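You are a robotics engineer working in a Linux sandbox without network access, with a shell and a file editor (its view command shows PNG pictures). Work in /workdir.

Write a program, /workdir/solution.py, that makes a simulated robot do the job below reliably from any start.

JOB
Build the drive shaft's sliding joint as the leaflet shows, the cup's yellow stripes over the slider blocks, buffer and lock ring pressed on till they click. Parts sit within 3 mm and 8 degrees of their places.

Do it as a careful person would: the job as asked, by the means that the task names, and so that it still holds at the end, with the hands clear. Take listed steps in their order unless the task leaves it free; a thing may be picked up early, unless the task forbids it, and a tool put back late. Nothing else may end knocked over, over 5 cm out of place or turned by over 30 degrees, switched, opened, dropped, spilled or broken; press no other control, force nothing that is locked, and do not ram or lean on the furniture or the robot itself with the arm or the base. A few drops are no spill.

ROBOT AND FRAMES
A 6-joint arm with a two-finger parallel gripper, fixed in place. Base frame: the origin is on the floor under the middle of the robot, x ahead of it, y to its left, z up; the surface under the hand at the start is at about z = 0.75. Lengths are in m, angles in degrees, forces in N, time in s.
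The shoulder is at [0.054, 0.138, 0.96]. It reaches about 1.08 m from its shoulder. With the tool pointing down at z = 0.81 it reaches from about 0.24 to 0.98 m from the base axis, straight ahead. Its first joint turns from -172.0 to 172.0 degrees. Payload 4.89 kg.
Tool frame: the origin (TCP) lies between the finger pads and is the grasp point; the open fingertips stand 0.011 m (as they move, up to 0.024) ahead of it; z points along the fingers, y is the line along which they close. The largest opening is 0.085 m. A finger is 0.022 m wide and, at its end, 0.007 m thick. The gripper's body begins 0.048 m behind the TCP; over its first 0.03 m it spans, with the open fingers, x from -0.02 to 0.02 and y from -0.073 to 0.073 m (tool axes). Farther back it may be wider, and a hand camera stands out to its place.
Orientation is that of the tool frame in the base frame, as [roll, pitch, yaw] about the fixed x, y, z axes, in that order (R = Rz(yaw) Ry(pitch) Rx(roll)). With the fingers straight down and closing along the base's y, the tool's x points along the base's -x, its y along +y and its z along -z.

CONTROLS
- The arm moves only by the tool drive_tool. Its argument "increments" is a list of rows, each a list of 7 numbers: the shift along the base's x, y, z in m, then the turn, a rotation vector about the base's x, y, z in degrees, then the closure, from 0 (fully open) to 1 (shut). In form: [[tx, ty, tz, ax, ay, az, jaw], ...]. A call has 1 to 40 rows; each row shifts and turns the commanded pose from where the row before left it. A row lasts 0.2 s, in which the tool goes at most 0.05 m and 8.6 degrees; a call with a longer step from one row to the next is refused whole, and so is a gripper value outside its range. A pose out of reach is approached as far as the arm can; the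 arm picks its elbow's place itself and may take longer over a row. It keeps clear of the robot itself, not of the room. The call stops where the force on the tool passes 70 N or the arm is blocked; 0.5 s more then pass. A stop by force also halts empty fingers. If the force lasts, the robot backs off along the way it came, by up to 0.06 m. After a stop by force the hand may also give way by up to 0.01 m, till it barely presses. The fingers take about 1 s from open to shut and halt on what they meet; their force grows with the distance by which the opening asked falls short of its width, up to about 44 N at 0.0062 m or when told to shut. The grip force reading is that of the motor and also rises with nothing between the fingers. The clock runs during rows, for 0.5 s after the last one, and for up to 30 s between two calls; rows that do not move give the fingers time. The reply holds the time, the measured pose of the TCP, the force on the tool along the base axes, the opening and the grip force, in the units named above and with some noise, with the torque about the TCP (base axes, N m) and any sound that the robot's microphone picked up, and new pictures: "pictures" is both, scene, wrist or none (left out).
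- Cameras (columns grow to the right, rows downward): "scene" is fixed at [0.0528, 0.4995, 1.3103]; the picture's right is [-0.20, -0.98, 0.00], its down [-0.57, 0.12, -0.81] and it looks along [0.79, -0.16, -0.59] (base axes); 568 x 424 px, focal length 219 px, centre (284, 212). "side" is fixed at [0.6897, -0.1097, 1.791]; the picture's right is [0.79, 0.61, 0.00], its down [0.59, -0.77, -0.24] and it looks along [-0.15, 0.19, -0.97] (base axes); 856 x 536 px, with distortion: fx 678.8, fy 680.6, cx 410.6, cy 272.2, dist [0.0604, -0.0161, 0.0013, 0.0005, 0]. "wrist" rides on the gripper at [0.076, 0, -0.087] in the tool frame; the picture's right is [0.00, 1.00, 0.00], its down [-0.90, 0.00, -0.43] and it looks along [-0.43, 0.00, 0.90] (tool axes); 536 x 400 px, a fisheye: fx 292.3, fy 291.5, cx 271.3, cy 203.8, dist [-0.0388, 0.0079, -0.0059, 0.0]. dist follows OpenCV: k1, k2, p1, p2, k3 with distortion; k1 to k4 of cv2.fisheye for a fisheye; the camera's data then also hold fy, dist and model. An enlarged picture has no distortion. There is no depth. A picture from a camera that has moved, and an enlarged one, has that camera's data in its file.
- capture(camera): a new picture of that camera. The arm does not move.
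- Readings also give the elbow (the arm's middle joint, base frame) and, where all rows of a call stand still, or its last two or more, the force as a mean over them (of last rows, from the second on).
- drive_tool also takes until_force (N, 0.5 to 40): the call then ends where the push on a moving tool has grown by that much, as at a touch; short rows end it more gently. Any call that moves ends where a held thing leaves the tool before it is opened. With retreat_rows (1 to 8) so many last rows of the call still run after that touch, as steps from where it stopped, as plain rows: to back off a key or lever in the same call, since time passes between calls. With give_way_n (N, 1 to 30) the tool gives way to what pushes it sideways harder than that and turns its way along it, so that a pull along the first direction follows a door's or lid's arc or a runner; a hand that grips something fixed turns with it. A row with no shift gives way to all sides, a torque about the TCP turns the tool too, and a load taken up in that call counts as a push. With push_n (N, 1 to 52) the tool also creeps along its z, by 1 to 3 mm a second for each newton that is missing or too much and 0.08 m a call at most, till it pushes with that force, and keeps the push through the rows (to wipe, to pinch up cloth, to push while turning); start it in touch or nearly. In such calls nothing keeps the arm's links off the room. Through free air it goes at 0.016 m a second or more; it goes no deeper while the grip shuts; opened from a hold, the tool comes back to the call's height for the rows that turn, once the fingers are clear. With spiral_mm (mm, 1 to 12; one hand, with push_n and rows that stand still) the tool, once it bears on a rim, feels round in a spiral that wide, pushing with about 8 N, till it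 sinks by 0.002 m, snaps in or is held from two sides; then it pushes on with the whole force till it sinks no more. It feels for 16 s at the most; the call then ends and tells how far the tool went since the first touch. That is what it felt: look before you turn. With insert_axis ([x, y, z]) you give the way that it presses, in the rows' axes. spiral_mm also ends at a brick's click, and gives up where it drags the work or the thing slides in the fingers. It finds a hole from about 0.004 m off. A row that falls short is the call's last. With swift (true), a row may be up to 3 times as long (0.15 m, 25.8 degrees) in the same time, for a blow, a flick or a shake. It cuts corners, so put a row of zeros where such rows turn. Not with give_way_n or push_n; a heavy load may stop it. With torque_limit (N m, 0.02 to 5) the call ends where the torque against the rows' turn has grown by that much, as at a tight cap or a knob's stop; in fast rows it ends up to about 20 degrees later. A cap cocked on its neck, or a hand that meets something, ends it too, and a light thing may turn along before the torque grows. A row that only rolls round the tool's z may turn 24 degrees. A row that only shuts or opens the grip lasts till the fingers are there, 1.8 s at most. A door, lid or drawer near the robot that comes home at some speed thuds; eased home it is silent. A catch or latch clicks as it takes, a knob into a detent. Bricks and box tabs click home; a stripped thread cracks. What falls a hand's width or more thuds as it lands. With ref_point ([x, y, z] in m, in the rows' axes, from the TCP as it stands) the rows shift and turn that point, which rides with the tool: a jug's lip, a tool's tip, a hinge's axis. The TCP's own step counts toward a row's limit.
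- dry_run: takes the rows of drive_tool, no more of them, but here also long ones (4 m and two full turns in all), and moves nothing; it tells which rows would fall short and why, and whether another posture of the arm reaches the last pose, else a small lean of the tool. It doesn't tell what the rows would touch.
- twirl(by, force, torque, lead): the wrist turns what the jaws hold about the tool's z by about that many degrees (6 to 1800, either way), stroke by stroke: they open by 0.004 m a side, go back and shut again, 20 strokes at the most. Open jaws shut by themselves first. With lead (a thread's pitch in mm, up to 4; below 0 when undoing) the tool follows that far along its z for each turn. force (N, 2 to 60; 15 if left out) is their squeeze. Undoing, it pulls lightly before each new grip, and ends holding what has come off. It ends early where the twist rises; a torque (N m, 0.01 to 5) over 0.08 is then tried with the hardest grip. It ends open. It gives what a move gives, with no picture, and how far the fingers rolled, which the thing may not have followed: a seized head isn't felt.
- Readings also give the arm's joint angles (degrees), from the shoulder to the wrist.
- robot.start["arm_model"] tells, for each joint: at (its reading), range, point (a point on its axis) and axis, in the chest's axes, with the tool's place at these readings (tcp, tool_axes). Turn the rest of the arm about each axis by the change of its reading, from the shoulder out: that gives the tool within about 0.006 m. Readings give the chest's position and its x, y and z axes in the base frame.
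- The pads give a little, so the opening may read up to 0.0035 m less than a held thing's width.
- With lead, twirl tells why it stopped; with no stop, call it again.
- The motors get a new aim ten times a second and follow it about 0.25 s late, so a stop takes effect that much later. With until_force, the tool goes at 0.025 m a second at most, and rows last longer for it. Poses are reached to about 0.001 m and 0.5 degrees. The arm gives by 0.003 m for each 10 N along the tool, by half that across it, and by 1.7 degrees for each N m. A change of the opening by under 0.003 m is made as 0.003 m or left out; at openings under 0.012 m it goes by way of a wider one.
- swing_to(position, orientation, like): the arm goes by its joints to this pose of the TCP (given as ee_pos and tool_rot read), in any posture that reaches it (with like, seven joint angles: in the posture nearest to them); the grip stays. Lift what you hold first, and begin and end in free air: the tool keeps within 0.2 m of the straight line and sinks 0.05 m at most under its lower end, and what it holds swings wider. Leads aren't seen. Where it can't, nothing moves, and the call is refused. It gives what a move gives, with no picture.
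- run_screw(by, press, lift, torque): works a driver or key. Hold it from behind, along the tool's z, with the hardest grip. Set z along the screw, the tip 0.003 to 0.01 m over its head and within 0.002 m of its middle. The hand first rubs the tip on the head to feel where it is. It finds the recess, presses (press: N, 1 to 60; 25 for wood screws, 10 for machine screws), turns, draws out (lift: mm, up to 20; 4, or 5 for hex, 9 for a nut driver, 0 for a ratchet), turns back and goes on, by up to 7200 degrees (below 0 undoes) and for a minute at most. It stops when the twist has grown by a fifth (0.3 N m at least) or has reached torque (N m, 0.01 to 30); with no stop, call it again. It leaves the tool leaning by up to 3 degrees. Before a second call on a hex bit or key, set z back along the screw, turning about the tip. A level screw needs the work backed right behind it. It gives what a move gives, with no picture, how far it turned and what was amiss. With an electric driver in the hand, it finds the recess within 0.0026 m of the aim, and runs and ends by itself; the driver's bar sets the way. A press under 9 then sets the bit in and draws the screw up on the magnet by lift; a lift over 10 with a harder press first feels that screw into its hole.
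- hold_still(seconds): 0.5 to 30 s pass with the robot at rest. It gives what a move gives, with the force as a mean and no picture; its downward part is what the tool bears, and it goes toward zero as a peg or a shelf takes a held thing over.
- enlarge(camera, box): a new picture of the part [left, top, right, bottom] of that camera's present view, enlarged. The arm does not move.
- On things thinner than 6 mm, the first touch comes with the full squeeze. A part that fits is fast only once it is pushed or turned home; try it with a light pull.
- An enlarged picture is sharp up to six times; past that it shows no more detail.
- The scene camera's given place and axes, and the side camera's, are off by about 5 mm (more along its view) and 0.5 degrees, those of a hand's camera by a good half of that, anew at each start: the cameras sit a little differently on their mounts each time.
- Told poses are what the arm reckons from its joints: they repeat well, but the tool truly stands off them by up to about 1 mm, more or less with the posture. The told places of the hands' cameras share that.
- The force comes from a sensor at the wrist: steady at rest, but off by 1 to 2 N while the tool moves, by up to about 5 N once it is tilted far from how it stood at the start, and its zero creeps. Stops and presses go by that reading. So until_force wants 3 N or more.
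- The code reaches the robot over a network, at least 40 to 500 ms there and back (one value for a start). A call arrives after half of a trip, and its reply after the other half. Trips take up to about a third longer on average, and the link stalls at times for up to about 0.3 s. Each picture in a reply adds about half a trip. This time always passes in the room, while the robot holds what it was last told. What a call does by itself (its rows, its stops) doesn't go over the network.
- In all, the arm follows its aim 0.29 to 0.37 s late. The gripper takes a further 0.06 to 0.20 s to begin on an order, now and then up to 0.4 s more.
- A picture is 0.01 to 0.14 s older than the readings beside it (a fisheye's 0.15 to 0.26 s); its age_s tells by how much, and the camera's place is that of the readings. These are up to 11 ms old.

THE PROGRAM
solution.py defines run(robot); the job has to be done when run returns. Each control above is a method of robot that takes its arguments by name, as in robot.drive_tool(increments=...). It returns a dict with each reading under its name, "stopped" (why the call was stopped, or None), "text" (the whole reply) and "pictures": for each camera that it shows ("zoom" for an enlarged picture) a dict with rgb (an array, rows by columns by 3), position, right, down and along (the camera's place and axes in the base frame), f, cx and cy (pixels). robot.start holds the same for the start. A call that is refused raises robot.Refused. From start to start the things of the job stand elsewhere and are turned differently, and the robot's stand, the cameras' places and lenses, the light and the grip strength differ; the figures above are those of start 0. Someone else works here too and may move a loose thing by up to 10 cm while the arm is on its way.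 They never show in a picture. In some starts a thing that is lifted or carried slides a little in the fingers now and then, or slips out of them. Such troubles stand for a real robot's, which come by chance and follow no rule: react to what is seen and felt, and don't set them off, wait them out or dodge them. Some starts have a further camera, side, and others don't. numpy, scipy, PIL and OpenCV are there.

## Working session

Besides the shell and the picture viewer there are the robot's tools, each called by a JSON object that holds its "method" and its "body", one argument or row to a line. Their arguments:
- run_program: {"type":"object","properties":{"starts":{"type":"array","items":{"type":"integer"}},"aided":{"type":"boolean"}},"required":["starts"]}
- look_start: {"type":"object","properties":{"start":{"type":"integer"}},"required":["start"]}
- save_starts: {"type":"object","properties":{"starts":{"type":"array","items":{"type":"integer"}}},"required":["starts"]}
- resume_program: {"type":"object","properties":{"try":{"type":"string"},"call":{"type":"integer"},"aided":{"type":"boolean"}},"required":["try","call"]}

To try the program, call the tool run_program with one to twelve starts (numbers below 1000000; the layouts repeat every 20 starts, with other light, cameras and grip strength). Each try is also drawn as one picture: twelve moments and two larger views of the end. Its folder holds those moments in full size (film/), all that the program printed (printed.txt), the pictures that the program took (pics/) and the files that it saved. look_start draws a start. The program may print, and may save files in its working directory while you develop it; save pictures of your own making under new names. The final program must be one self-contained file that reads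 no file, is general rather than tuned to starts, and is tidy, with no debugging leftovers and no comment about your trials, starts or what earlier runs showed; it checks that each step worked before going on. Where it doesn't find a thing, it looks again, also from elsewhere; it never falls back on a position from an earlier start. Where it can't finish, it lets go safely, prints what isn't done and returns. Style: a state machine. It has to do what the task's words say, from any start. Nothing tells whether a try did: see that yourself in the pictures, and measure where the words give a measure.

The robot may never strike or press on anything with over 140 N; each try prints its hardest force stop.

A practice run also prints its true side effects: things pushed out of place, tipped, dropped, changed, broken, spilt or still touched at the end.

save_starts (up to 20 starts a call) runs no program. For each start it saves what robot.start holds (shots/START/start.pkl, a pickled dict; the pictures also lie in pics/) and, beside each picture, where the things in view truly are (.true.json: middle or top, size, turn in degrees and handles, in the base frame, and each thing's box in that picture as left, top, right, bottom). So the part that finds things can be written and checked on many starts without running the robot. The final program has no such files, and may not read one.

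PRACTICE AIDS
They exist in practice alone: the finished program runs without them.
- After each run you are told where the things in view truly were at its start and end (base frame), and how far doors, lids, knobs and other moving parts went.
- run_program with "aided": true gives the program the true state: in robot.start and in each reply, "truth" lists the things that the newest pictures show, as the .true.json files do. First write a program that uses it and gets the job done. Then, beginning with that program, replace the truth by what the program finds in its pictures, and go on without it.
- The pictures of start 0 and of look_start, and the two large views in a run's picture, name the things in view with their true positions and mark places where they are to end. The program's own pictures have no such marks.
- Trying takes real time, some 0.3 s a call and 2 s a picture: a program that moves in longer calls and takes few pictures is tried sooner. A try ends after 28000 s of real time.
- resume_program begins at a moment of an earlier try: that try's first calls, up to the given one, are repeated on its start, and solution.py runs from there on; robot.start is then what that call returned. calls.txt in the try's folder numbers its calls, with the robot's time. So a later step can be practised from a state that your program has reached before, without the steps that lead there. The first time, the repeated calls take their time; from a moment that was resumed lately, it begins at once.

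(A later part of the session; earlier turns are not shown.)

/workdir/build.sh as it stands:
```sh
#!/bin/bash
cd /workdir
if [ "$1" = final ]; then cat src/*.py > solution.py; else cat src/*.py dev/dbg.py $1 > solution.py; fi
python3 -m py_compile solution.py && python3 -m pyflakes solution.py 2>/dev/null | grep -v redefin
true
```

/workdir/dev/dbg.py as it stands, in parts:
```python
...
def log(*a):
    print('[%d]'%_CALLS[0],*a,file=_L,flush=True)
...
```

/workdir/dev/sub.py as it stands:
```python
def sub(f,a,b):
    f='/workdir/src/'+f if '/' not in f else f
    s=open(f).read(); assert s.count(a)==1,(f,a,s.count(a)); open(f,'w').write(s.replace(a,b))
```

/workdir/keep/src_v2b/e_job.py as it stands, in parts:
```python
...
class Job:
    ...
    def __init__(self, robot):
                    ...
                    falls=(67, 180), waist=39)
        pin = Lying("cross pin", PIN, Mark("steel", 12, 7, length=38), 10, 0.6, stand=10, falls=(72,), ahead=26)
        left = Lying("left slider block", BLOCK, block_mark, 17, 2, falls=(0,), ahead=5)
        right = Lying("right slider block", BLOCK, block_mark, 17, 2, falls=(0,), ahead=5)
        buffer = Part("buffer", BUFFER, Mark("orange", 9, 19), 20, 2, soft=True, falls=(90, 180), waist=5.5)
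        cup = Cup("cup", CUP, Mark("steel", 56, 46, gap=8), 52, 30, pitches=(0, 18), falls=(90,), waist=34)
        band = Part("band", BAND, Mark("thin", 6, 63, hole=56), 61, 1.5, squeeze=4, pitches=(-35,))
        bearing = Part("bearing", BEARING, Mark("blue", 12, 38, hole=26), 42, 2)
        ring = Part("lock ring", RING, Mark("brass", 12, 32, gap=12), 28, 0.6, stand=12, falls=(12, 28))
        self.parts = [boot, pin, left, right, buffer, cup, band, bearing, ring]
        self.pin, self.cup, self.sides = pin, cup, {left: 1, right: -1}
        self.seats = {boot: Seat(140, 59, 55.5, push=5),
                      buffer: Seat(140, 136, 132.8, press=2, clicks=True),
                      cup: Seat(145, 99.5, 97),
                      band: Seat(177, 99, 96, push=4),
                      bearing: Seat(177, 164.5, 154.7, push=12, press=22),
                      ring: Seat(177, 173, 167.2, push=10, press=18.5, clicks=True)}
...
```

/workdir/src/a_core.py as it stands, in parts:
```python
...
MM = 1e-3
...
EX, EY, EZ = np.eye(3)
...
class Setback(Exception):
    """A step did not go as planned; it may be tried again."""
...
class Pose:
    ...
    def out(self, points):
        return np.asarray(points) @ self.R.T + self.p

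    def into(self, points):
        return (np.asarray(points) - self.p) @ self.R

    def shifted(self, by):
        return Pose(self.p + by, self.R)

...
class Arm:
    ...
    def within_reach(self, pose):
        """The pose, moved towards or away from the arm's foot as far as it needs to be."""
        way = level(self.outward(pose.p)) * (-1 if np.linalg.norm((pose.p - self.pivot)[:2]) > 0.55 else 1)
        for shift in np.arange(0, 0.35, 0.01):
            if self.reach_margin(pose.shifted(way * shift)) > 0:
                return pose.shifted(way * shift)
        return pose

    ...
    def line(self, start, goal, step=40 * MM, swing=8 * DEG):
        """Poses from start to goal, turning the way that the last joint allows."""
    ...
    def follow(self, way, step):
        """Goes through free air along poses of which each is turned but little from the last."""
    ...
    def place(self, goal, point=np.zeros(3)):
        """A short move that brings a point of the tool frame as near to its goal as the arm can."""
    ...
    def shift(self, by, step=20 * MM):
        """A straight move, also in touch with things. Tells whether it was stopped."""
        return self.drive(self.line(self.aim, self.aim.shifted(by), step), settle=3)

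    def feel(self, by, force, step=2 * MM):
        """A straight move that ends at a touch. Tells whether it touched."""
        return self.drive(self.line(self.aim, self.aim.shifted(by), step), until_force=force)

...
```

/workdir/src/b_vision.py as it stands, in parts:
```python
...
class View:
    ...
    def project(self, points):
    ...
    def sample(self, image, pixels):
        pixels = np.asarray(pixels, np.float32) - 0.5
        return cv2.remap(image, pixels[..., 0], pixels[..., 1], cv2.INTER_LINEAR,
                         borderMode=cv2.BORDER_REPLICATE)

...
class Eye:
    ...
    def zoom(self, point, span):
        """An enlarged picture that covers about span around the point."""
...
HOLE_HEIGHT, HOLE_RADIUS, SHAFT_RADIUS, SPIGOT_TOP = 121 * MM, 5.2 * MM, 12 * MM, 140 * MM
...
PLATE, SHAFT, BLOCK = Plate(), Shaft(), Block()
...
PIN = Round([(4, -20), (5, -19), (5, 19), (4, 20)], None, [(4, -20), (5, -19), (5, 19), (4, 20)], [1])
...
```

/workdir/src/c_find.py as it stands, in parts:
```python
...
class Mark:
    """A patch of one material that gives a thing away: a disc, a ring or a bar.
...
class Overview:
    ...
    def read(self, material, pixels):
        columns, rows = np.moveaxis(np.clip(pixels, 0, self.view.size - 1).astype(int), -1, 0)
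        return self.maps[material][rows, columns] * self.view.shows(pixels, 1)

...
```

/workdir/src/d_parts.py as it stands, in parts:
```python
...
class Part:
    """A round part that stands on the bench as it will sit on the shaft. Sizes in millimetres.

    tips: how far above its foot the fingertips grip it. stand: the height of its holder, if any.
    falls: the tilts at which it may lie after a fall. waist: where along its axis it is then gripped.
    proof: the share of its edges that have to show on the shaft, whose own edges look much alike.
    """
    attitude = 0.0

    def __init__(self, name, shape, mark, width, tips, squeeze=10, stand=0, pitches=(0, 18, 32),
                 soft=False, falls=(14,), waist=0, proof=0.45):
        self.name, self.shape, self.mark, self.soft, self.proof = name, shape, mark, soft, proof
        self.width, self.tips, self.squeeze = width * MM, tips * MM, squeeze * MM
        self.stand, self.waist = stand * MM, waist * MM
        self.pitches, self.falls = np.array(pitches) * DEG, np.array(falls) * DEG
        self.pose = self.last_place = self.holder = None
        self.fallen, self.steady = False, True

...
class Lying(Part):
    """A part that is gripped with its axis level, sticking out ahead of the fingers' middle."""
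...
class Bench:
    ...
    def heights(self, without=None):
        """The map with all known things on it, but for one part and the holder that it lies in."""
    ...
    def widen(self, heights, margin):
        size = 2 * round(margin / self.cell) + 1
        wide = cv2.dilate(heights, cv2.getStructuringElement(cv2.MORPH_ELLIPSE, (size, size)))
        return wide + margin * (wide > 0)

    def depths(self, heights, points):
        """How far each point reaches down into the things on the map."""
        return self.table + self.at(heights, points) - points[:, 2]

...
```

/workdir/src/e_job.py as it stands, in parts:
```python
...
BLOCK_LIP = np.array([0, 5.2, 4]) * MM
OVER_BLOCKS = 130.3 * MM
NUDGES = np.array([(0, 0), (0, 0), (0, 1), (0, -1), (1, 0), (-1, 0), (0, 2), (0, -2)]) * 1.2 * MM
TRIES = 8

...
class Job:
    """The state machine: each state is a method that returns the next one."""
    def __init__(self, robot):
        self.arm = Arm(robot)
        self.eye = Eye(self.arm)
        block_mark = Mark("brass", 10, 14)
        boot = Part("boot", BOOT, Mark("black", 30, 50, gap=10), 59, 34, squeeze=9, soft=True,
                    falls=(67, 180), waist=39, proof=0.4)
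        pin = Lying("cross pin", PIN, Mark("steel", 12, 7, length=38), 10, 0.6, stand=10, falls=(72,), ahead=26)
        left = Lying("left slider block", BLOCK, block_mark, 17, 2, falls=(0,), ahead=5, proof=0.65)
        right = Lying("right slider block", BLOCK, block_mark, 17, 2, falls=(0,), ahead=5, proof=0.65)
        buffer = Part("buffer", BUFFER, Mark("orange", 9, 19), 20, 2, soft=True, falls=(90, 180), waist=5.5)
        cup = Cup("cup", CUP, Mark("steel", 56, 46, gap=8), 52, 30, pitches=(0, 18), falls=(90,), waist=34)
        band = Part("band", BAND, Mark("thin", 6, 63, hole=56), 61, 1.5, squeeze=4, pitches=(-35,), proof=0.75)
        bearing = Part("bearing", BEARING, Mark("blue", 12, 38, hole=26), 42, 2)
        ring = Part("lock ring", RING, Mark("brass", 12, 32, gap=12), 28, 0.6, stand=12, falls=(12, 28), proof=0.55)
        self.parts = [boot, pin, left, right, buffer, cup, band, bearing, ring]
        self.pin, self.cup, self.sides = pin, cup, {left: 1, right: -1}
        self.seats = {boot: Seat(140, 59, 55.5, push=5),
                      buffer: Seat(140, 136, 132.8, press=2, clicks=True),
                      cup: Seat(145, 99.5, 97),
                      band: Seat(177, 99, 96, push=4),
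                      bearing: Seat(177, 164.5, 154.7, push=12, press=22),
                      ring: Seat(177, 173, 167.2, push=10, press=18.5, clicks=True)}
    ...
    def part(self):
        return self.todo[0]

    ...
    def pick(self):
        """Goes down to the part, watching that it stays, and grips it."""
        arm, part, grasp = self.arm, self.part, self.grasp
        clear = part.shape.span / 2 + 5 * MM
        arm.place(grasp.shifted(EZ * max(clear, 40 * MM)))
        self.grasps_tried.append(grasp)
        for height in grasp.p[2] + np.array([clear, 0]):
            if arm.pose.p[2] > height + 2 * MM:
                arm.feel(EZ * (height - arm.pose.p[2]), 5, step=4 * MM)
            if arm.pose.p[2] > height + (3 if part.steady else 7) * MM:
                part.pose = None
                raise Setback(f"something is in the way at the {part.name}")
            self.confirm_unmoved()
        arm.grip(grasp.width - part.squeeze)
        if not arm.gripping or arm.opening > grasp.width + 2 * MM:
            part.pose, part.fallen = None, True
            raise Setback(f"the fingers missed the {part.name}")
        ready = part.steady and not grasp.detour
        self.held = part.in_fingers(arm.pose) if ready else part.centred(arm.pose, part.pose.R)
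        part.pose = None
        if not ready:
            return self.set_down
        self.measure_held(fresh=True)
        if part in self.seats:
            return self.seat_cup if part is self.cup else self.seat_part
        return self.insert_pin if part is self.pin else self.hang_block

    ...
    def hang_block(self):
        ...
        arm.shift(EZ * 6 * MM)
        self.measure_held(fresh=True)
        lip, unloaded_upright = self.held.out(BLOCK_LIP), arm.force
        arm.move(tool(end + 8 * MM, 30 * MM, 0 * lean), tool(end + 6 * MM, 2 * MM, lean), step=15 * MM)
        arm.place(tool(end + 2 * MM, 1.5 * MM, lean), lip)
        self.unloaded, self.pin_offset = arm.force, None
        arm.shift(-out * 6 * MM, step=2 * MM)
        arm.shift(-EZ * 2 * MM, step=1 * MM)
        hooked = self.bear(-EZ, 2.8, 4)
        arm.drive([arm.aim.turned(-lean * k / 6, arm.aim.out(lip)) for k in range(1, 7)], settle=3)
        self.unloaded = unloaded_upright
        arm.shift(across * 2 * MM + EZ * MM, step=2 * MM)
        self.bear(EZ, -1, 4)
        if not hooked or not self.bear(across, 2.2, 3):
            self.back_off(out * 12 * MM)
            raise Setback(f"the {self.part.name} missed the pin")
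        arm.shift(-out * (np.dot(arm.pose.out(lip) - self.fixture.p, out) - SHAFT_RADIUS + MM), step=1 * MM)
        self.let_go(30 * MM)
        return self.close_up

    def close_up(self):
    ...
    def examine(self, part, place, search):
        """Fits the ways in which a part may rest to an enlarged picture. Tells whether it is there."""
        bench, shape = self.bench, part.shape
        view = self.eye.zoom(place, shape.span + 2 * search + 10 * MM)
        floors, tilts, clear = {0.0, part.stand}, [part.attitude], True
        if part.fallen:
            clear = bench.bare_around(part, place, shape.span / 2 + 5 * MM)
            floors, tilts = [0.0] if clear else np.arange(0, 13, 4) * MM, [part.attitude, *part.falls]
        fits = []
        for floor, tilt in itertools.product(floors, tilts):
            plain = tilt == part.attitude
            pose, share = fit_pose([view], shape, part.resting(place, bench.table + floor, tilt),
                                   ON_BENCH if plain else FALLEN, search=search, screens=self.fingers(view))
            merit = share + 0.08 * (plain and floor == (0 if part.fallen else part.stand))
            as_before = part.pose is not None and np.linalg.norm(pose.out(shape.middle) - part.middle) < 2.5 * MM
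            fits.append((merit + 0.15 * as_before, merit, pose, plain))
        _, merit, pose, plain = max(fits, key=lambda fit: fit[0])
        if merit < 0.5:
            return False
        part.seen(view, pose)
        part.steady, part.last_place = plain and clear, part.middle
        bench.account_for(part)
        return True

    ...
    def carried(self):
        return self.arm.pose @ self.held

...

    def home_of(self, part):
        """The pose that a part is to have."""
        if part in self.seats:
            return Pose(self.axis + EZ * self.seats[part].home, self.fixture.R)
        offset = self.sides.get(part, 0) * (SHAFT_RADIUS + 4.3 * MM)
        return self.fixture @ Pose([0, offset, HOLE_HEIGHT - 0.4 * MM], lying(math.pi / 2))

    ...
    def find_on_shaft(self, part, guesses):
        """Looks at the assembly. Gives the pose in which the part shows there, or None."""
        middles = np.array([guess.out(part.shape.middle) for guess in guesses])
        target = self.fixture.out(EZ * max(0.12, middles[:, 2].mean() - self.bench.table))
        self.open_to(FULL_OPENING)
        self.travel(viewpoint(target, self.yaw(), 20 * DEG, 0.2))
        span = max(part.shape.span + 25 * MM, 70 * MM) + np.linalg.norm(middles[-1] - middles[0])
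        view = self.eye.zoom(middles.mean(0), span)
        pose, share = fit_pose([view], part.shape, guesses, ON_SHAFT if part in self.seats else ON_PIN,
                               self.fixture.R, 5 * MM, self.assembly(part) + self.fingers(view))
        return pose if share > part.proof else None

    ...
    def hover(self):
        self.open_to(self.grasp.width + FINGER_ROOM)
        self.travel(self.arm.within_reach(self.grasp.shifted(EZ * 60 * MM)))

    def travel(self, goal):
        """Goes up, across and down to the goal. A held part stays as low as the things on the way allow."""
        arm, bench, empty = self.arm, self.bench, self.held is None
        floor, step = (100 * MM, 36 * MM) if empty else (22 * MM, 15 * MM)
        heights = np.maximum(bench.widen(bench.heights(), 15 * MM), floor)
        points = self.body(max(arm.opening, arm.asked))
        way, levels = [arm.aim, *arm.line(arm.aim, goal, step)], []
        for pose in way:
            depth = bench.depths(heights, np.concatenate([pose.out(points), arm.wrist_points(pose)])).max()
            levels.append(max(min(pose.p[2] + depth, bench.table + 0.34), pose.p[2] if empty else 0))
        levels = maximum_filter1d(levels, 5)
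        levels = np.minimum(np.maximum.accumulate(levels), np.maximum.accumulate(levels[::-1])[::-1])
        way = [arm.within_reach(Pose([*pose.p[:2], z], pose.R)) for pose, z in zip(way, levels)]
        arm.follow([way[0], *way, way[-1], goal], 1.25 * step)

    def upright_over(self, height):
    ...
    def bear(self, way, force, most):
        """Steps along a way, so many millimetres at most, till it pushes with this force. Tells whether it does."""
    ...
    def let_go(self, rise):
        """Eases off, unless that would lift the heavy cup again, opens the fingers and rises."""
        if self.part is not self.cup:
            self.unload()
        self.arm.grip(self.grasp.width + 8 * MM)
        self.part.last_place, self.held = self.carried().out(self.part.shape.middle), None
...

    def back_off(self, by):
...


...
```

View /tmp/m.jpg

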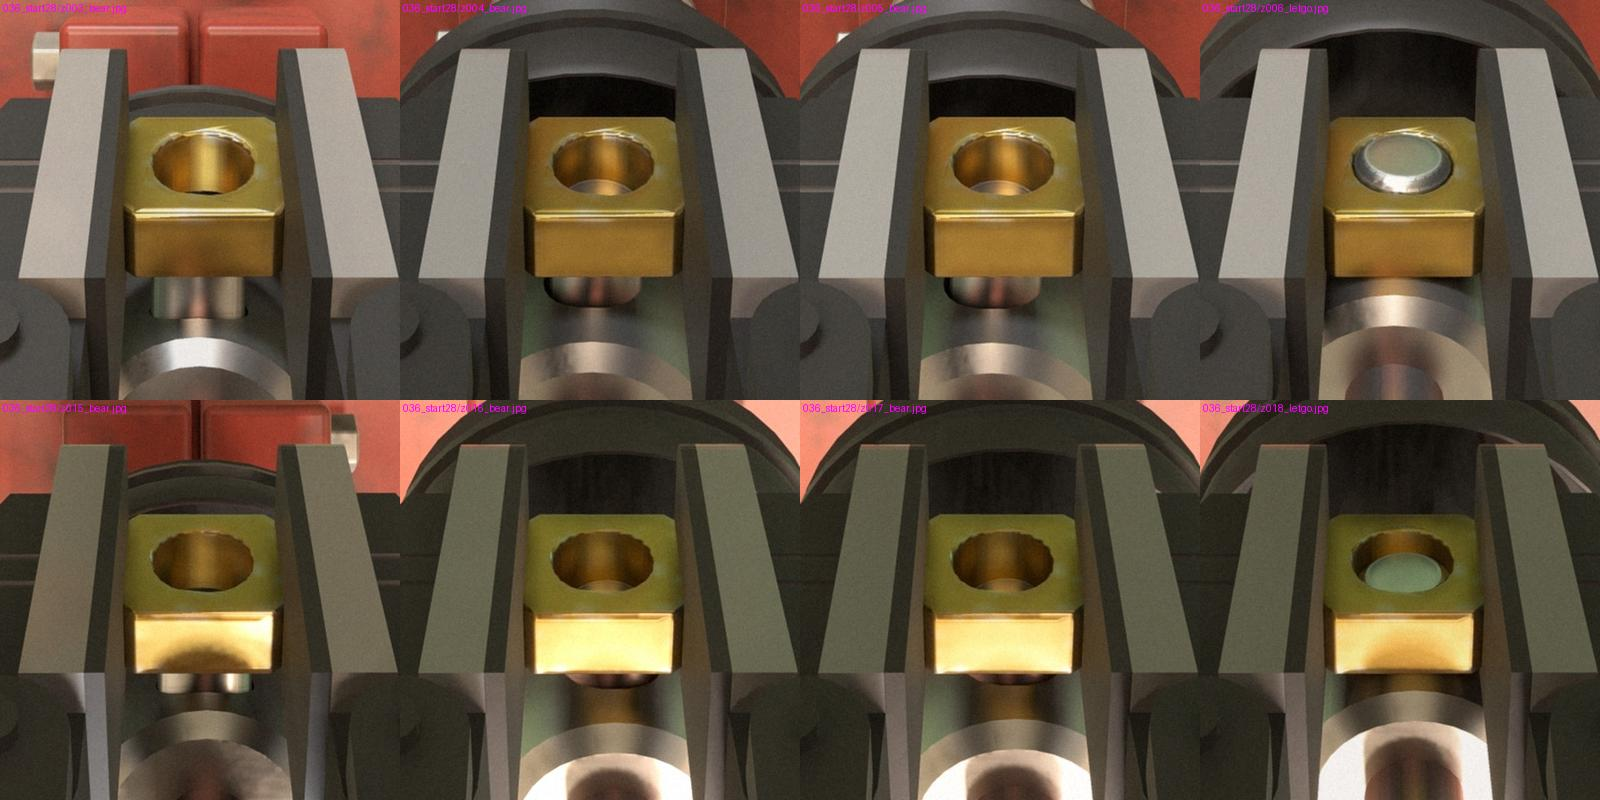

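```bash
cd /workdir && cat > /tmp/e.py <<'EOF'
exec(open('dev/sub.py').read())
sub('d_parts.py','''    proof: the share of its edges that have to show on the shaft, whose own edges look much alike.
''','''    proof: the share of its edges that have to show in a picture; more where the assembly looks alike.
''')
sub('d_parts.py','''                 soft=False, falls=(14,), waist=0, proof=0.45):
        self.name, self.shape, self.mark, self.soft, self.proof = name, shape, mark, soft, proof
''','''                 soft=False, falls=(14,), waist=0, proof=0.55, proof_on_shaft=0.0):
        self.name, self.shape, self.mark, self.soft = name, shape, mark, soft
        self.proof, self.proof_on_shaft = proof, max(proof, proof_on_shaft)
''')
sub('e_job.py','''falls=(67, 180), waist=39, proof=0.4)''','''falls=(67, 180), waist=39, proof=0.42)''')
sub('e_job.py','''        pin = Lying("cross pin", PIN, Mark("steel", 12, 7, length=38), 10, 0.6, stand=10, falls=(72,), ahead=26)
        left = Lying("left slider block", BLOCK, block_mark, 17, 2, falls=(0,), ahead=5, proof=0.65)
        right = Lying("right slider block", BLOCK, block_mark, 17, 2, falls=(0,), ahead=5, proof=0.65)
''','''        pin = Lying("cross pin", PIN, Mark("steel", 12, 7, length=38), 10, 0.6, stand=10,
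                    falls=(72,), ahead=26, proof=0.43)
        left, right = (Lying(f"{side} slider block", BLOCK, Mark("brass", 10, 14), 17, 2,
                             falls=(0,), ahead=5, proof=0.68) for side in ("left", "right"))
''')
sub('e_job.py','''        block_mark = Mark("brass", 10, 14)
''','')
sub('e_job.py','''squeeze=4, pitches=(-35,), proof=0.75)''','''squeeze=4,
                    pitches=(-35,), proof_on_shaft=0.75)''')
sub('e_job.py','''stand=12, falls=(12, 28), proof=0.55)''','''stand=12, falls=(12, 28))''')
sub('e_job.py','''pitches=(0, 18), falls=(90,), waist=34)''','''pitches=(0, 18),
                  falls=(90,), waist=34, proof=0.48)''')
sub('e_job.py','''share > part.proof else None''','''share > part.proof_on_shaft else None''')
sub('e_job.py','''            fits.append((merit + 0.15 * as_before, merit, pose, plain))
        _, merit, pose, plain = max(fits, key=lambda fit: fit[0])
        if merit < 0.5:
''','''            fits.append((merit + 0.15 * as_before, merit, pose, plain))
        _, merit, pose, plain = max(fits, key=lambda fit: fit[0])
        if merit < part.proof + 0.08:
''')
# pick
sub('e_job.py','''        clear = part.shape.span / 2 + 5 * MM
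        arm.place(grasp.shifted(EZ * max(clear, 40 * MM)))
        self.grasps_tried.append(grasp)
        for height in grasp.p[2] + np.array([clear, 0]):
            if arm.pose.p[2] > height + 2 * MM:
                arm.feel(EZ * (height - arm.pose.p[2]), 5, step=4 * MM)
            if arm.pose.p[2] > height + (3 if part.steady else 7) * MM:
''','''        arm.place(arm.within_reach(grasp.shifted(EZ * HOVER)))
        self.grasps_tried.append(grasp)
        for goal in (grasp.p + EZ * (part.shape.span / 2 + 5 * MM), grasp.p):
            arm.feel(goal - arm.pose.p, 5, step=4 * MM)
            if arm.pose.p[2] > goal[2] + (3 if part.steady else 7) * MM:
''')
sub('e_job.py','''self.grasp.shifted(EZ * 60 * MM)))''','''self.grasp.shifted(EZ * HOVER)))''')
sub('e_job.py','''OVER_BLOCKS = 130.3 * MM
''','''OVER_BLOCKS = 130.3 * MM
HOVER = 60 * MM
''')
# travel
sub('e_job.py','''        """Goes up, across and down to the goal. A held part stays as low as the things on the way allow."""
''','''        """Goes up, across and down to the goal, by feel where the map shows something in the way.

        A held part stays as low as the things on the way allow.
        """
''')
sub('e_job.py','''        arm.follow([way[0], *way, way[-1], goal], 1.25 * step)
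''','''        depth = bench.depths(bench.widen(bench.heights(without=self.part), 3 * MM), goal.out(points)).max()
        by_feel = min(depth, levels[-1] - goal.p[2]) if depth > 2 * MM else 0.0
        descent = arm.line(way[-1], goal.shifted(EZ * by_feel), min(step, 20 * MM))
        arm.follow([way[0], *way, way[-1], *descent], 1.25 * step)
        if by_feel > 0 and arm.feel(-EZ * by_feel, 6, step=4 * MM):
            self.grasps_tried += [self.grasp] if self.grasp else []
            raise Setback("something is in the way")
''')
# hook
sub('e_job.py','''        hooked = self.bear(-EZ, 2.8, 4)
''','''        hooked = self.bear(-EZ, 3.8, 4)
''')
sub('e_job.py','''        arm.shift(across * 2 * MM + EZ * MM, step=2 * MM)
        self.bear(EZ, -1, 4)
        if not hooked or not self.bear(across, 2.2, 3):
            self.back_off(out * 12 * MM)
            raise Setback(f"the {self.part.name} missed the pin")
        arm.shift(-out * (np.dot(arm.pose.out(lip) - self.fixture.p, out) - SHAFT_RADIUS + MM), step=1 * MM)
        self.let_go(30 * MM)
        return self.close_up
''','''        arm.shift((2 * across + EZ - out) * MM, step=3 * MM)
        self.bear(EZ, -1, 4)
        if hooked and self.bear(across, 2.2, 3):
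            arm.shift(-out * (np.dot(arm.pose.out(lip) - self.fixture.p, out) - SHAFT_RADIUS + MM), step=1 * MM)
            if self.pin_fills_block():
                self.let_go(30 * MM)
                return self.close_up
        self.back_off(out * 14 * MM)
        raise Setback(f"the {self.part.name} missed the pin")
''')
sub('e_job.py','''    def home_of(self, part):''','''    def pin_fills_block(self):
        """Tells whether steel shows in the middle of the held block's bore, and not its brass wall."""
        view = self.eye.zoom(self.carried().p, 40 * MM)
        patch = np.array([[[x, y, 0] for x in np.linspace(-1, 1, 7)] for y in np.linspace(-0.5, 0.5, 5)]) * MM

        def blueness(x, y):
            points = patch + [x * MM, y * MM, BLOCK.bottom]
            _, green, blue = view.sample(view.rgb, view.project(self.carried().out(points))).mean((0, 1)) + 2
            return blue / green

        return blueness(0, 1) > min(blueness(x, -5.5) for x in (-5.5, 5.5)) + 0.22

    def home_of(self, part):''')
EOF
python3 /tmp/e.py && cat >> dev/dbg.py <<'EOF'
_pf=Job.pin_fills_block
def _pf2(j):
    z=j.eye.zoom; keep=[]
    j.eye.zoom=lambda *a: (keep.append(z(*a)),keep[0])[1]
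    r=_pf(j); del j.eye.zoom
    v=keep[0]; c=j.carried(); im=v.rgb.copy()
    patch = np.array([[[x, y, 0] for x in np.linspace(-1, 1, 7)] for y in np.linspace(-0.5, 0.5, 5)]) * MM
    cols=[]
    for x,y in ((0,1),(0,-2.5),(-5.5,-5.5),(5.5,-5.5)):
        u=v.project(c.out(patch+[x*MM,y*MM,BLOCK.bottom])); k=v.sample(v.rgb,u).mean((0,1))+2; cols.append('%s %.2f'%(k.astype(int).tolist(),k[2]/k[1]))
        cv2.polylines(im,[u[[0,0,-1,-1],[0,-1,-1,0]].astype(np.int32)],True,(255,0,255))
    _N[0]+=1; cv2.imwrite('z%03d_fill.jpg'%_N[0],im[...,::-1],[1,90])
    log('NOTE fill',r,*cols,[np.round(j.fixture.into(t['centre'])[1]*1000) for t in (_T[0] or []) if 'pin' in t['name']])
    return r
Job.pin_fills_block=_pf2
EOF
./build.sh; grep -n "grasps_tried" src/e_job.py
```

```text
70:        self.grasps_tried = []
181:        if len(self.grasps_tried) > TRIES:
199:        self.grasps_tried.append(grasp)
403:        self.setbacks, self.misses, self.grasps_tried = 0, 0, []
658:                     and np.linalg.norm(turn_vector(grasp.R @ tried.R.T)) < 25 * DEG for tried in self.grasps_tried]
688:            self.grasps_tried += [self.grasp] if self.grasp else []
```

```bash
cd /workdir && cat > /tmp/e.py <<'EOF'
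exec(open('dev/sub.py').read())
sub('e_job.py','''            self.grasps_tried += [self.grasp] if self.grasp else []
''','')
sub('e_job.py','''        self.travel(self.arm.within_reach(self.grasp.shifted(EZ * HOVER)))
''','''        try:
            self.travel(self.arm.within_reach(self.grasp.shifted(EZ * HOVER)))
        except Setback:
            self.grasps_tried.append(self.grasp)
            raise
''')
EOF
python3 /tmp/e.py; ./build.sh
```

```text
(no output)
```

{"method": "run_program", "body": {
  "starts": [28,40,41,43,44,45,46,47,49,50,51,52],
  "aided": true
}}

```text
start 28: the program ran to its end; ended at 832 s after 427 calls; force stops 0; side effects: none; picture: runs/037_start28/film.png
truly, at the start (base frame, m): rubber boot middle [0.51, 0.236, 0.775], turned 167.0 degrees; cross pin middle [0.631, 0.405, 0.765], turned -90.0 degrees; slider block middle [0.559, 0.122, 0.758], turned -160.0 degrees; slider block middle [0.713, 0.34, 0.758], turned -177.0 degrees; striped drive cup middle [0.762, 0.026, 0.79], turned 117.0 degrees; boot band middle [0.769, 0.233, 0.754], turned 124.0 degrees; stub bearing middle [0.58, 0.019, 0.756], turned -100.0 degrees; end buffer middle [0.67, 0.226, 0.756], turned 3.0 degrees; lock ring middle [0.735, -0.15, 0.764], turned -90.0 degrees
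truly, at the end (base frame, m): rubber boot middle [0.68, 0.131, 0.83], turned 137.0 degrees; cross pin middle [0.68, 0.13, 0.871], turned 92.0 degrees; slider block middle [0.679, 0.146, 0.87], turned 90.0 degrees; slider block middle [0.681, 0.114, 0.87], turned -90.0 degrees; striped drive cup middle [0.68, 0.131, 0.887], turned 92.0 degrees; boot band middle [0.68, 0.131, 0.851], turned 17.0 degrees; stub bearing middle [0.68, 0.131, 0.911], turned -100.0 degrees; end buffer middle [0.68, 0.13, 0.889], turned 62.0 degrees; lock ring middle [0.68, 0.131, 0.919], turned -80.0 degrees; drive shaft leaflet middle [0.951, 0.17, 0.883], turned -86.0 degrees
The sliding joint is assembled.

start 40: the program ran to its end; ended at 798 s after 413 calls; force stops 0; side effects: none; picture: runs/037_start40/film.png
truly, at the start (base frame, m): rubber boot middle [0.375, 0.139, 0.775], turned 18.0 degrees; cross pin middle [0.529, 0.357, 0.765], turned -89.0 degrees; slider block middle [0.638, 0.255, 0.758], turned 17.0 degrees; slider block middle [0.74, 0.084, 0.758], turned -154.0 degrees; striped drive cup middle [0.591, -0.082, 0.79], turned 2.0 degrees; boot band middle [0.644, 0.4, 0.754], turned -159.0 degrees; stub bearing middle [0.461, 0.02, 0.756], turned 88.0 degrees; end buffer middle [0.7, 0.197, 0.756], turned -51.0 degrees; lock ring middle [0.635, -0.2, 0.764], turned -90.0 degrees
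truly, at the end (base frame, m): rubber boot middle [0.58, 0.08, 0.83], turned -3.0 degrees; cross pin middle [0.58, 0.08, 0.871], turned 92.0 degrees; slider block middle [0.579, 0.096, 0.87], turned -89.0 degrees; slider block middle [0.581, 0.064, 0.87], turned -89.0 degrees; striped drive cup middle [0.58, 0.08, 0.887], turned 92.0 degrees; boot band middle [0.58, 0.08, 0.851], turned 171.0 degrees; stub bearing middle [0.58, 0.08, 0.911], turned 88.0 degrees; end buffer middle [0.58, 0.08, 0.889], turned -74.0 degrees; lock ring middle [0.58, 0.08, 0.919], turned -70.0 degrees; drive shaft leaflet middle [0.869, 0.08, 0.883], turned -90.0 degrees
The sliding joint is assembled.

start 41: the program ran to its end; ended at 509 s after 250 calls; force stops 0; side effects: none; picture: runs/037_start41/film.png
truly, at the start (base frame, m): rubber boot middle [0.784, 0.519, 0.775], turned -80.0 degrees; cross pin middle [0.531, 0.455, 0.765], turned -90.0 degrees; slider block middle [0.527, 0.314, 0.758], turned -121.0 degrees; slider block middle [0.411, 0.442, 0.758], turned 44.0 degrees; striped drive cup middle [0.439, 0.187, 0.79], turned 29.0 degrees; boot band middle [0.697, 0.394, 0.754], turned -112.0 degrees; stub bearing middle [0.374, 0.042, 0.756], turned -79.0 degrees; end buffer middle [0.401, 0.305, 0.756], turned -132.0 degrees; lock ring middle [0.635, -0.1, 0.764], turned -90.0 degrees
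truly, at the end (base frame, m): rubber boot middle [0.76, 0.479, 0.774], turned 106.0 degrees; cross pin middle [0.531, 0.455, 0.765], turned -90.0 degrees; slider block middle [0.527, 0.314, 0.758], turned -121.0 degrees; slider block middle [0.411, 0.442, 0.758], turned 44.0 degrees; striped drive cup middle [0.439, 0.187, 0.79], turned 29.0 degrees; boot band middle [0.697, 0.394, 0.754], turned -112.0 degrees; stub bearing middle [0.374, 0.042, 0.756], turned -79.0 degrees; end buffer middle [0.401, 0.305, 0.756], turned -132.0 degrees; lock ring middle [0.635, -0.1, 0.764], turned -90.0 degrees; red lens middle [0.605, 0.675, 0.776], turned -90.0 degrees; drive shaft leaflet middle [0.869, 0.18, 0.883], turned -90.0 degrees; amber lens middle [0.505, 0.675, 0.776], turned -90.0 degrees
Stopped: no good grip was had on the boot. Not fitted: boot, cross pin, left slider block, right slider block, buffer, cup, band, bearing, lock ring.

start 43: the program ran to its end; ended at 807 s after 374 calls; force stops 0; side effects: none; picture: runs/037_start43/film.png
truly, at the start (base frame, m): rubber boot middle [0.53, 0.218, 0.775], turned 101.0 degrees; cross pin middle [0.531, 0.305, 0.765], turned -90.0 degrees; slider block middle [0.613, 0.144, 0.758], turned -23.0 degrees; slider block middle [0.662, 0.307, 0.758], turned 27.0 degrees; striped drive cup middle [0.662, -0.319, 0.79], turned 86.0 degrees; boot band middle [0.442, 0.333, 0.754], turned -5.0 degrees; stub bearing middle [0.647, -0.07, 0.756], turned 98.0 degrees; end buffer middle [0.514, -0.318, 0.756], turned 135.0 degrees; lock ring middle [0.635, -0.25, 0.764], turned -90.0 degrees; drive shaft leaflet middle [0.809, -0.004, 0.883], turned -93.0 degrees
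truly, at the end (base frame, m): rubber boot middle [0.58, 0.03, 0.83], turned 82.0 degrees; cross pin middle [0.58, 0.03, 0.871], turned 92.0 degrees; slider block middle [0.581, 0.014, 0.87], turned 90.0 degrees; slider block middle [0.579, 0.046, 0.87], turned -90.0 degrees; striped drive cup middle [0.58, 0.03, 0.887], turned 92.0 degrees; boot band middle [0.58, 0.03, 0.851], turned -45.0 degrees; stub bearing middle [0.58, 0.03, 0.911], turned 108.0 degrees; end buffer middle [0.58, 0.03, 0.889], turned 168.0 degrees; lock ring middle [0.58, 0.03, 0.919], turned -70.0 degrees; drive shaft leaflet middle [0.809, -0.004, 0.883], turned -93.0 degrees
The sliding joint is assembled.

start 44: the program ran to its end; ended at 719 s after 377 calls; force stops 0; side effects: none; picture: runs/037_start44/film.png
truly, at the start (base frame, m): rubber boot middle [0.709, 0.029, 0.775], turned 100.0 degrees; cross pin middle [0.531, 0.305, 0.765], turned -90.0 degrees; slider block middle [0.436, 0.222, 0.758], turned -79.0 degrees; slider block middle [0.334, 0.281, 0.758], turned -5.0 degrees; striped drive cup middle [0.59, -0.379, 0.79], turned 169.0 degrees; boot band middle [0.581, 0.169, 0.754], turned 142.0 degrees; stub bearing middle [0.516, -0.126, 0.756], turned 160.0 degrees; end buffer middle [0.488, 0.044, 0.756], turned -90.0 degrees; lock ring middle [0.635, -0.25, 0.764], turned -90.0 degrees; drive shaft leaflet middle [0.866, 0.036, 0.883], turned -91.0 degrees
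truly, at the end (base frame, m): rubber boot middle [0.58, 0.03, 0.83], turned 70.0 degrees; cross pin middle [0.58, 0.03, 0.871], turned 91.0 degrees; slider block middle [0.58, 0.046, 0.87], turned 90.0 degrees; slider block middle [0.58, 0.014, 0.87], turned 90.0 degrees; striped drive cup middle [0.58, 0.03, 0.887], turned -89.0 degrees; boot band middle [0.579, 0.03, 0.851], turned 122.0 degrees; stub bearing middle [0.58, 0.03, 0.911], turned -180.0 degrees; end buffer middle [0.58, 0.03, 0.889], turned -100.0 degrees; lock ring middle [0.58, 0.03, 0.919], turned -69.0 degrees; drive shaft leaflet middle [0.866, 0.036, 0.883], turned -91.0 degrees
The sliding joint is assembled.

start 45: the program ran to its end; ended at 800 s after 410 calls; force stops 0; side effects: none; picture: runs/037_start45/film.png
truly, at the start (base frame, m): rubber boot middle [0.842, 0.36, 0.775], turned -29.0 degrees; cross pin middle [0.681, 0.255, 0.765], turned -90.0 degrees; slider block middle [0.836, 0.187, 0.758], turned 116.0 degrees; slider block middle [0.617, 0.027, 0.758], turned 93.0 degrees; striped drive cup middle [0.639, -0.151, 0.79], turned 58.0 degrees; boot band middle [0.846, -0.038, 0.754], turned 33.0 degrees; stub bearing middle [0.651, -0.233, 0.756], turned 67.0 degrees; end buffer middle [0.881, -0.194, 0.756], turned -150.0 degrees; lock ring middle [0.785, -0.3, 0.764], turned -90.0 degrees; amber lens middle [0.655, 0.475, 0.776], turned -90.0 degrees
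truly, at the end (base frame, m): rubber boot middle [0.73, -0.02, 0.83], turned -49.0 degrees; cross pin middle [0.73, -0.02, 0.871], turned 91.0 degrees; slider block middle [0.729, -0.004, 0.87], turned 90.0 degrees; slider block middle [0.73, -0.036, 0.87], turned -90.0 degrees; striped drive cup middle [0.729, -0.02, 0.887], turned 91.0 degrees; boot band middle [0.73, -0.02, 0.851], turned 163.0 degrees; stub bearing middle [0.729, -0.02, 0.911], turned 87.0 degrees; end buffer middle [0.73, -0.02, 0.889], turned -143.0 degrees; lock ring middle [0.729, -0.02, 0.919], turned -70.0 degrees; drive shaft leaflet middle [1.019, -0.02, 0.883], turned -90.0 degrees
The sliding joint is assembled.

start 46: the program ran to its end; ended at 780 s after 397 calls; force stops 0; side effects: none; picture: runs/037_start46/film.png
truly, at the start (base frame, m): rubber boot middle [0.591, 0.278, 0.775], turned -124.0 degrees; cross pin middle [0.531, 0.405, 0.765], turned -90.0 degrees; slider block middle [0.657, 0.443, 0.758], turned -148.0 degrees; slider block middle [0.704, 0.533, 0.758], turned -73.0 degrees; striped drive cup middle [0.39, -0.208, 0.79], turned -167.0 degrees; boot band middle [0.626, -0.032, 0.754], turned -41.0 degrees; stub bearing middle [0.418, 0.006, 0.756], turned 51.0 degrees; end buffer middle [0.479, -0.086, 0.756], turned 13.0 degrees; lock ring middle [0.635, -0.15, 0.764], turned -90.0 degrees; drive shaft leaflet middle [0.861, 0.202, 0.883], turned -90.0 degrees
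truly, at the end (base frame, m): rubber boot middle [0.58, 0.13, 0.83], turned -155.0 degrees; cross pin middle [0.58, 0.13, 0.871], turned 92.0 degrees; slider block middle [0.58, 0.146, 0.87], turned 90.0 degrees; slider block middle [0.581, 0.114, 0.87], turned -90.0 degrees; striped drive cup middle [0.58, 0.13, 0.887], turned -89.0 degrees; boot band middle [0.58, 0.13, 0.851], turned -40.0 degrees; stub bearing middle [0.581, 0.129, 0.911], turned 51.0 degrees; end buffer middle [0.58, 0.13, 0.889], turned 21.0 degrees; lock ring middle [0.58, 0.13, 0.919], turned -80.0 degrees; drive shaft leaflet middle [0.861, 0.202, 0.883], turned -90.0 degrees
The sliding joint is assembled.

start 47: the program ran to its end; ended at 1042 s after 474 calls; force stops 0; side effects: none; picture: runs/037_start47/film.png
truly, at the start (base frame, m): rubber boot middle [0.572, 0.189, 0.775], turned 92.0 degrees; cross pin middle [0.531, 0.305, 0.765], turned -90.0 degrees; slider block middle [0.668, 0.048, 0.758], turned -25.0 degrees; slider block middle [0.619, 0.264, 0.758], turned -176.0 degrees; striped drive cup middle [0.312, -0.1, 0.79], turned 60.0 degrees; boot band middle [0.415, 0.037, 0.754], turned 67.0 degrees; stub bearing middle [0.633, -0.158, 0.756], turned -95.0 degrees; end buffer middle [0.626, -0.078, 0.756], turned -31.0 degrees; lock ring middle [0.635, -0.25, 0.764], turned -90.0 degrees
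truly, at the end (base frame, m): rubber boot middle [0.58, 0.03, 0.83], turned 71.0 degrees; cross pin middle [0.58, 0.03, 0.871], turned 91.0 degrees; slider block middle [0.58, 0.046, 0.87], turned 90.0 degrees; slider block middle [0.58, 0.014, 0.87], turned -90.0 degrees; striped drive cup middle [0.58, 0.03, 0.887], turned 91.0 degrees; boot band middle [0.58, 0.03, 0.851], turned 38.0 degrees; stub bearing middle [0.58, 0.03, 0.911], turned 172.0 degrees; end buffer middle [0.58, 0.03, 0.889], turned -19.0 degrees; lock ring middle [0.58, 0.03, 0.919], turned -70.0 degrees; drive shaft leaflet middle [0.866, -0.08, 0.883], turned -90.0 degrees
The sliding joint is assembled.

start 49: the program ran to its end; ended at 1550 s after 683 calls; force stops 0; side effects: none; picture: runs/037_start49/film.png
truly, at the start (base frame, m): rubber boot middle [0.451, 0.065, 0.775], turned 178.0 degrees; cross pin middle [0.531, 0.305, 0.765], turned -90.0 degrees; slider block middle [0.609, 0.119, 0.758], turned -39.0 degrees; slider block middle [0.661, 0.341, 0.758], turned -148.0 degrees; striped drive cup middle [0.7, 0.048, 0.79], turned 52.0 degrees; boot band middle [0.715, 0.204, 0.754], turned -170.0 degrees; stub bearing middle [0.511, -0.111, 0.756], turned 173.0 degrees; end buffer middle [0.663, -0.127, 0.756], turned 38.0 degrees; lock ring middle [0.635, -0.25, 0.764], turned -90.0 degrees; drive shaft leaflet middle [0.869, 0.03, 0.883], turned -90.0 degrees
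truly, at the end (base frame, m): rubber boot middle [0.58, 0.03, 0.83], turned 160.0 degrees; cross pin middle [0.58, 0.03, 0.871], turned 91.0 degrees; slider block middle [0.581, 0.014, 0.87], turned 90.0 degrees; slider block middle [0.58, 0.046, 0.87], turned 90.0 degrees; striped drive cup middle [0.58, 0.029, 0.887], turned 91.0 degrees; boot band middle [0.58, 0.03, 0.851], turned 31.0 degrees; stub bearing middle [0.58, 0.029, 0.911], turned -177.0 degrees; end buffer middle [0.58, 0.03, 0.889], turned 48.0 degrees; lock ring middle [0.58, 0.029, 0.919], turned 112.0 degrees; drive shaft leaflet middle [0.869, 0.03, 0.883], turned -90.0 degrees
The sliding joint is assembled.

start 50: the program ran to its end; ended at 832 s after 446 calls; force stops 0; side effects: none; picture: runs/037_start50/film.png
truly, at the start (base frame, m): rubber boot middle [0.692, 0.129, 0.775], turned -174.0 degrees; cross pin middle [0.531, 0.355, 0.765], turned -90.0 degrees; slider block middle [0.65, 0.202, 0.758], turned -38.0 degrees; slider block middle [0.592, 0.358, 0.758], turned 74.0 degrees; striped drive cup middle [0.605, -0.063, 0.79], turned 9.0 degrees; boot band middle [0.697, 0.443, 0.754], turned 111.0 degrees; stub bearing middle [0.547, 0.238, 0.756], turned 57.0 degrees; end buffer middle [0.676, -0.057, 0.756], turned 165.0 degrees; lock ring middle [0.635, -0.2, 0.764], turned -90.0 degrees
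truly, at the end (base frame, m): rubber boot middle [0.58, 0.08, 0.83], turned -173.0 degrees; cross pin middle [0.58, 0.08, 0.871], turned 91.0 degrees; slider block middle [0.58, 0.064, 0.87], turned 90.0 degrees; slider block middle [0.58, 0.096, 0.87], turned -90.0 degrees; striped drive cup middle [0.58, 0.08, 0.887], turned 91.0 degrees; boot band middle [0.58, 0.08, 0.851], turned 49.0 degrees; stub bearing middle [0.58, 0.08, 0.911], turned 27.0 degrees; end buffer middle [0.58, 0.08, 0.889], turned 172.0 degrees; lock ring middle [0.58, 0.08, 0.919], turned -71.0 degrees; drive shaft leaflet middle [0.86, 0.073, 0.883], turned -88.0 degrees
The sliding joint is assembled.

start 51: the program ran to its end; ended at 871 s after 443 calls; force stops 0; side effects: none; picture: runs/037_start51/film.png
truly, at the start (base frame, m): rubber boot middle [0.745, 0.288, 0.775], turned 128.0 degrees; cross pin middle [0.531, 0.255, 0.765], turned -90.0 degrees; slider block middle [0.629, 0.075, 0.758], turned 59.0 degrees; slider block middle [0.484, 0.119, 0.758], turned 74.0 degrees; striped drive cup middle [0.446, -0.167, 0.79], turned 112.0 degrees; boot band middle [0.482, 0.037, 0.754], turned 90.0 degrees; stub bearing middle [0.728, -0.097, 0.756], turned 87.0 degrees; end buffer middle [0.7, -0.017, 0.756], turned -135.0 degrees; lock ring middle [0.635, -0.3, 0.764], turned -90.0 degrees; amber lens middle [0.505, 0.475, 0.776], turned -90.0 degrees
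truly, at the end (base frame, m): rubber boot middle [0.58, -0.02, 0.83], turned 109.0 degrees; cross pin middle [0.58, -0.02, 0.871], turned 92.0 degrees; slider block middle [0.581, -0.036, 0.87], turned -88.0 degrees; slider block middle [0.579, -0.004, 0.87], turned -89.0 degrees; striped drive cup middle [0.58, -0.02, 0.887], turned 93.0 degrees; boot band middle [0.58, -0.02, 0.851], turned -40.0 degrees; stub bearing middle [0.58, -0.02, 0.911], turned 97.0 degrees; end buffer middle [0.58, -0.02, 0.889], turned -97.0 degrees; lock ring middle [0.58, -0.02, 0.919], turned -61.0 degrees; drive shaft leaflet middle [0.869, -0.02, 0.883], turned -90.0 degrees
The sliding joint is assembled.

start 52: the program ran to its end; ended at 886 s after 447 calls; force stops 0; side effects: none; picture: runs/037_start52/film.png
truly, at the start (base frame, m): rubber boot middle [0.546, 0.06, 0.775], turned 97.0 degrees; cross pin middle [0.68, 0.307, 0.765], turned -89.0 degrees; slider block middle [0.853, 0.292, 0.758], turned 75.0 degrees; slider block middle [0.816, 0.141, 0.758], turned -83.0 degrees; striped drive cup middle [0.737, 0.173, 0.79], turned -103.0 degrees; boot band middle [0.639, -0.028, 0.754], turned -85.0 degrees; stub bearing middle [0.859, 0.06, 0.756], turned -154.0 degrees; end buffer middle [0.861, 0.172, 0.756], turned 81.0 degrees; lock ring middle [0.785, -0.25, 0.764], turned -90.0 degrees
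truly, at the end (base frame, m): rubber boot middle [0.73, 0.029, 0.83], turned 86.0 degrees; cross pin middle [0.73, 0.03, 0.871], turned 92.0 degrees; slider block middle [0.731, 0.014, 0.87], turned 90.0 degrees; slider block middle [0.73, 0.046, 0.87], turned 90.0 degrees; striped drive cup middle [0.73, 0.029, 0.887], turned -89.0 degrees; boot band middle [0.73, 0.029, 0.851], turned -126.0 degrees; stub bearing middle [0.73, 0.029, 0.911], turned -134.0 degrees; end buffer middle [0.73, 0.03, 0.889], turned 74.0 degrees; lock ring middle [0.73, 0.029, 0.919], turned -71.0 degrees; drive shaft leaflet middle [1.019, 0.03, 0.883], turned -90.0 degrees
The sliding joint is assembled.
```

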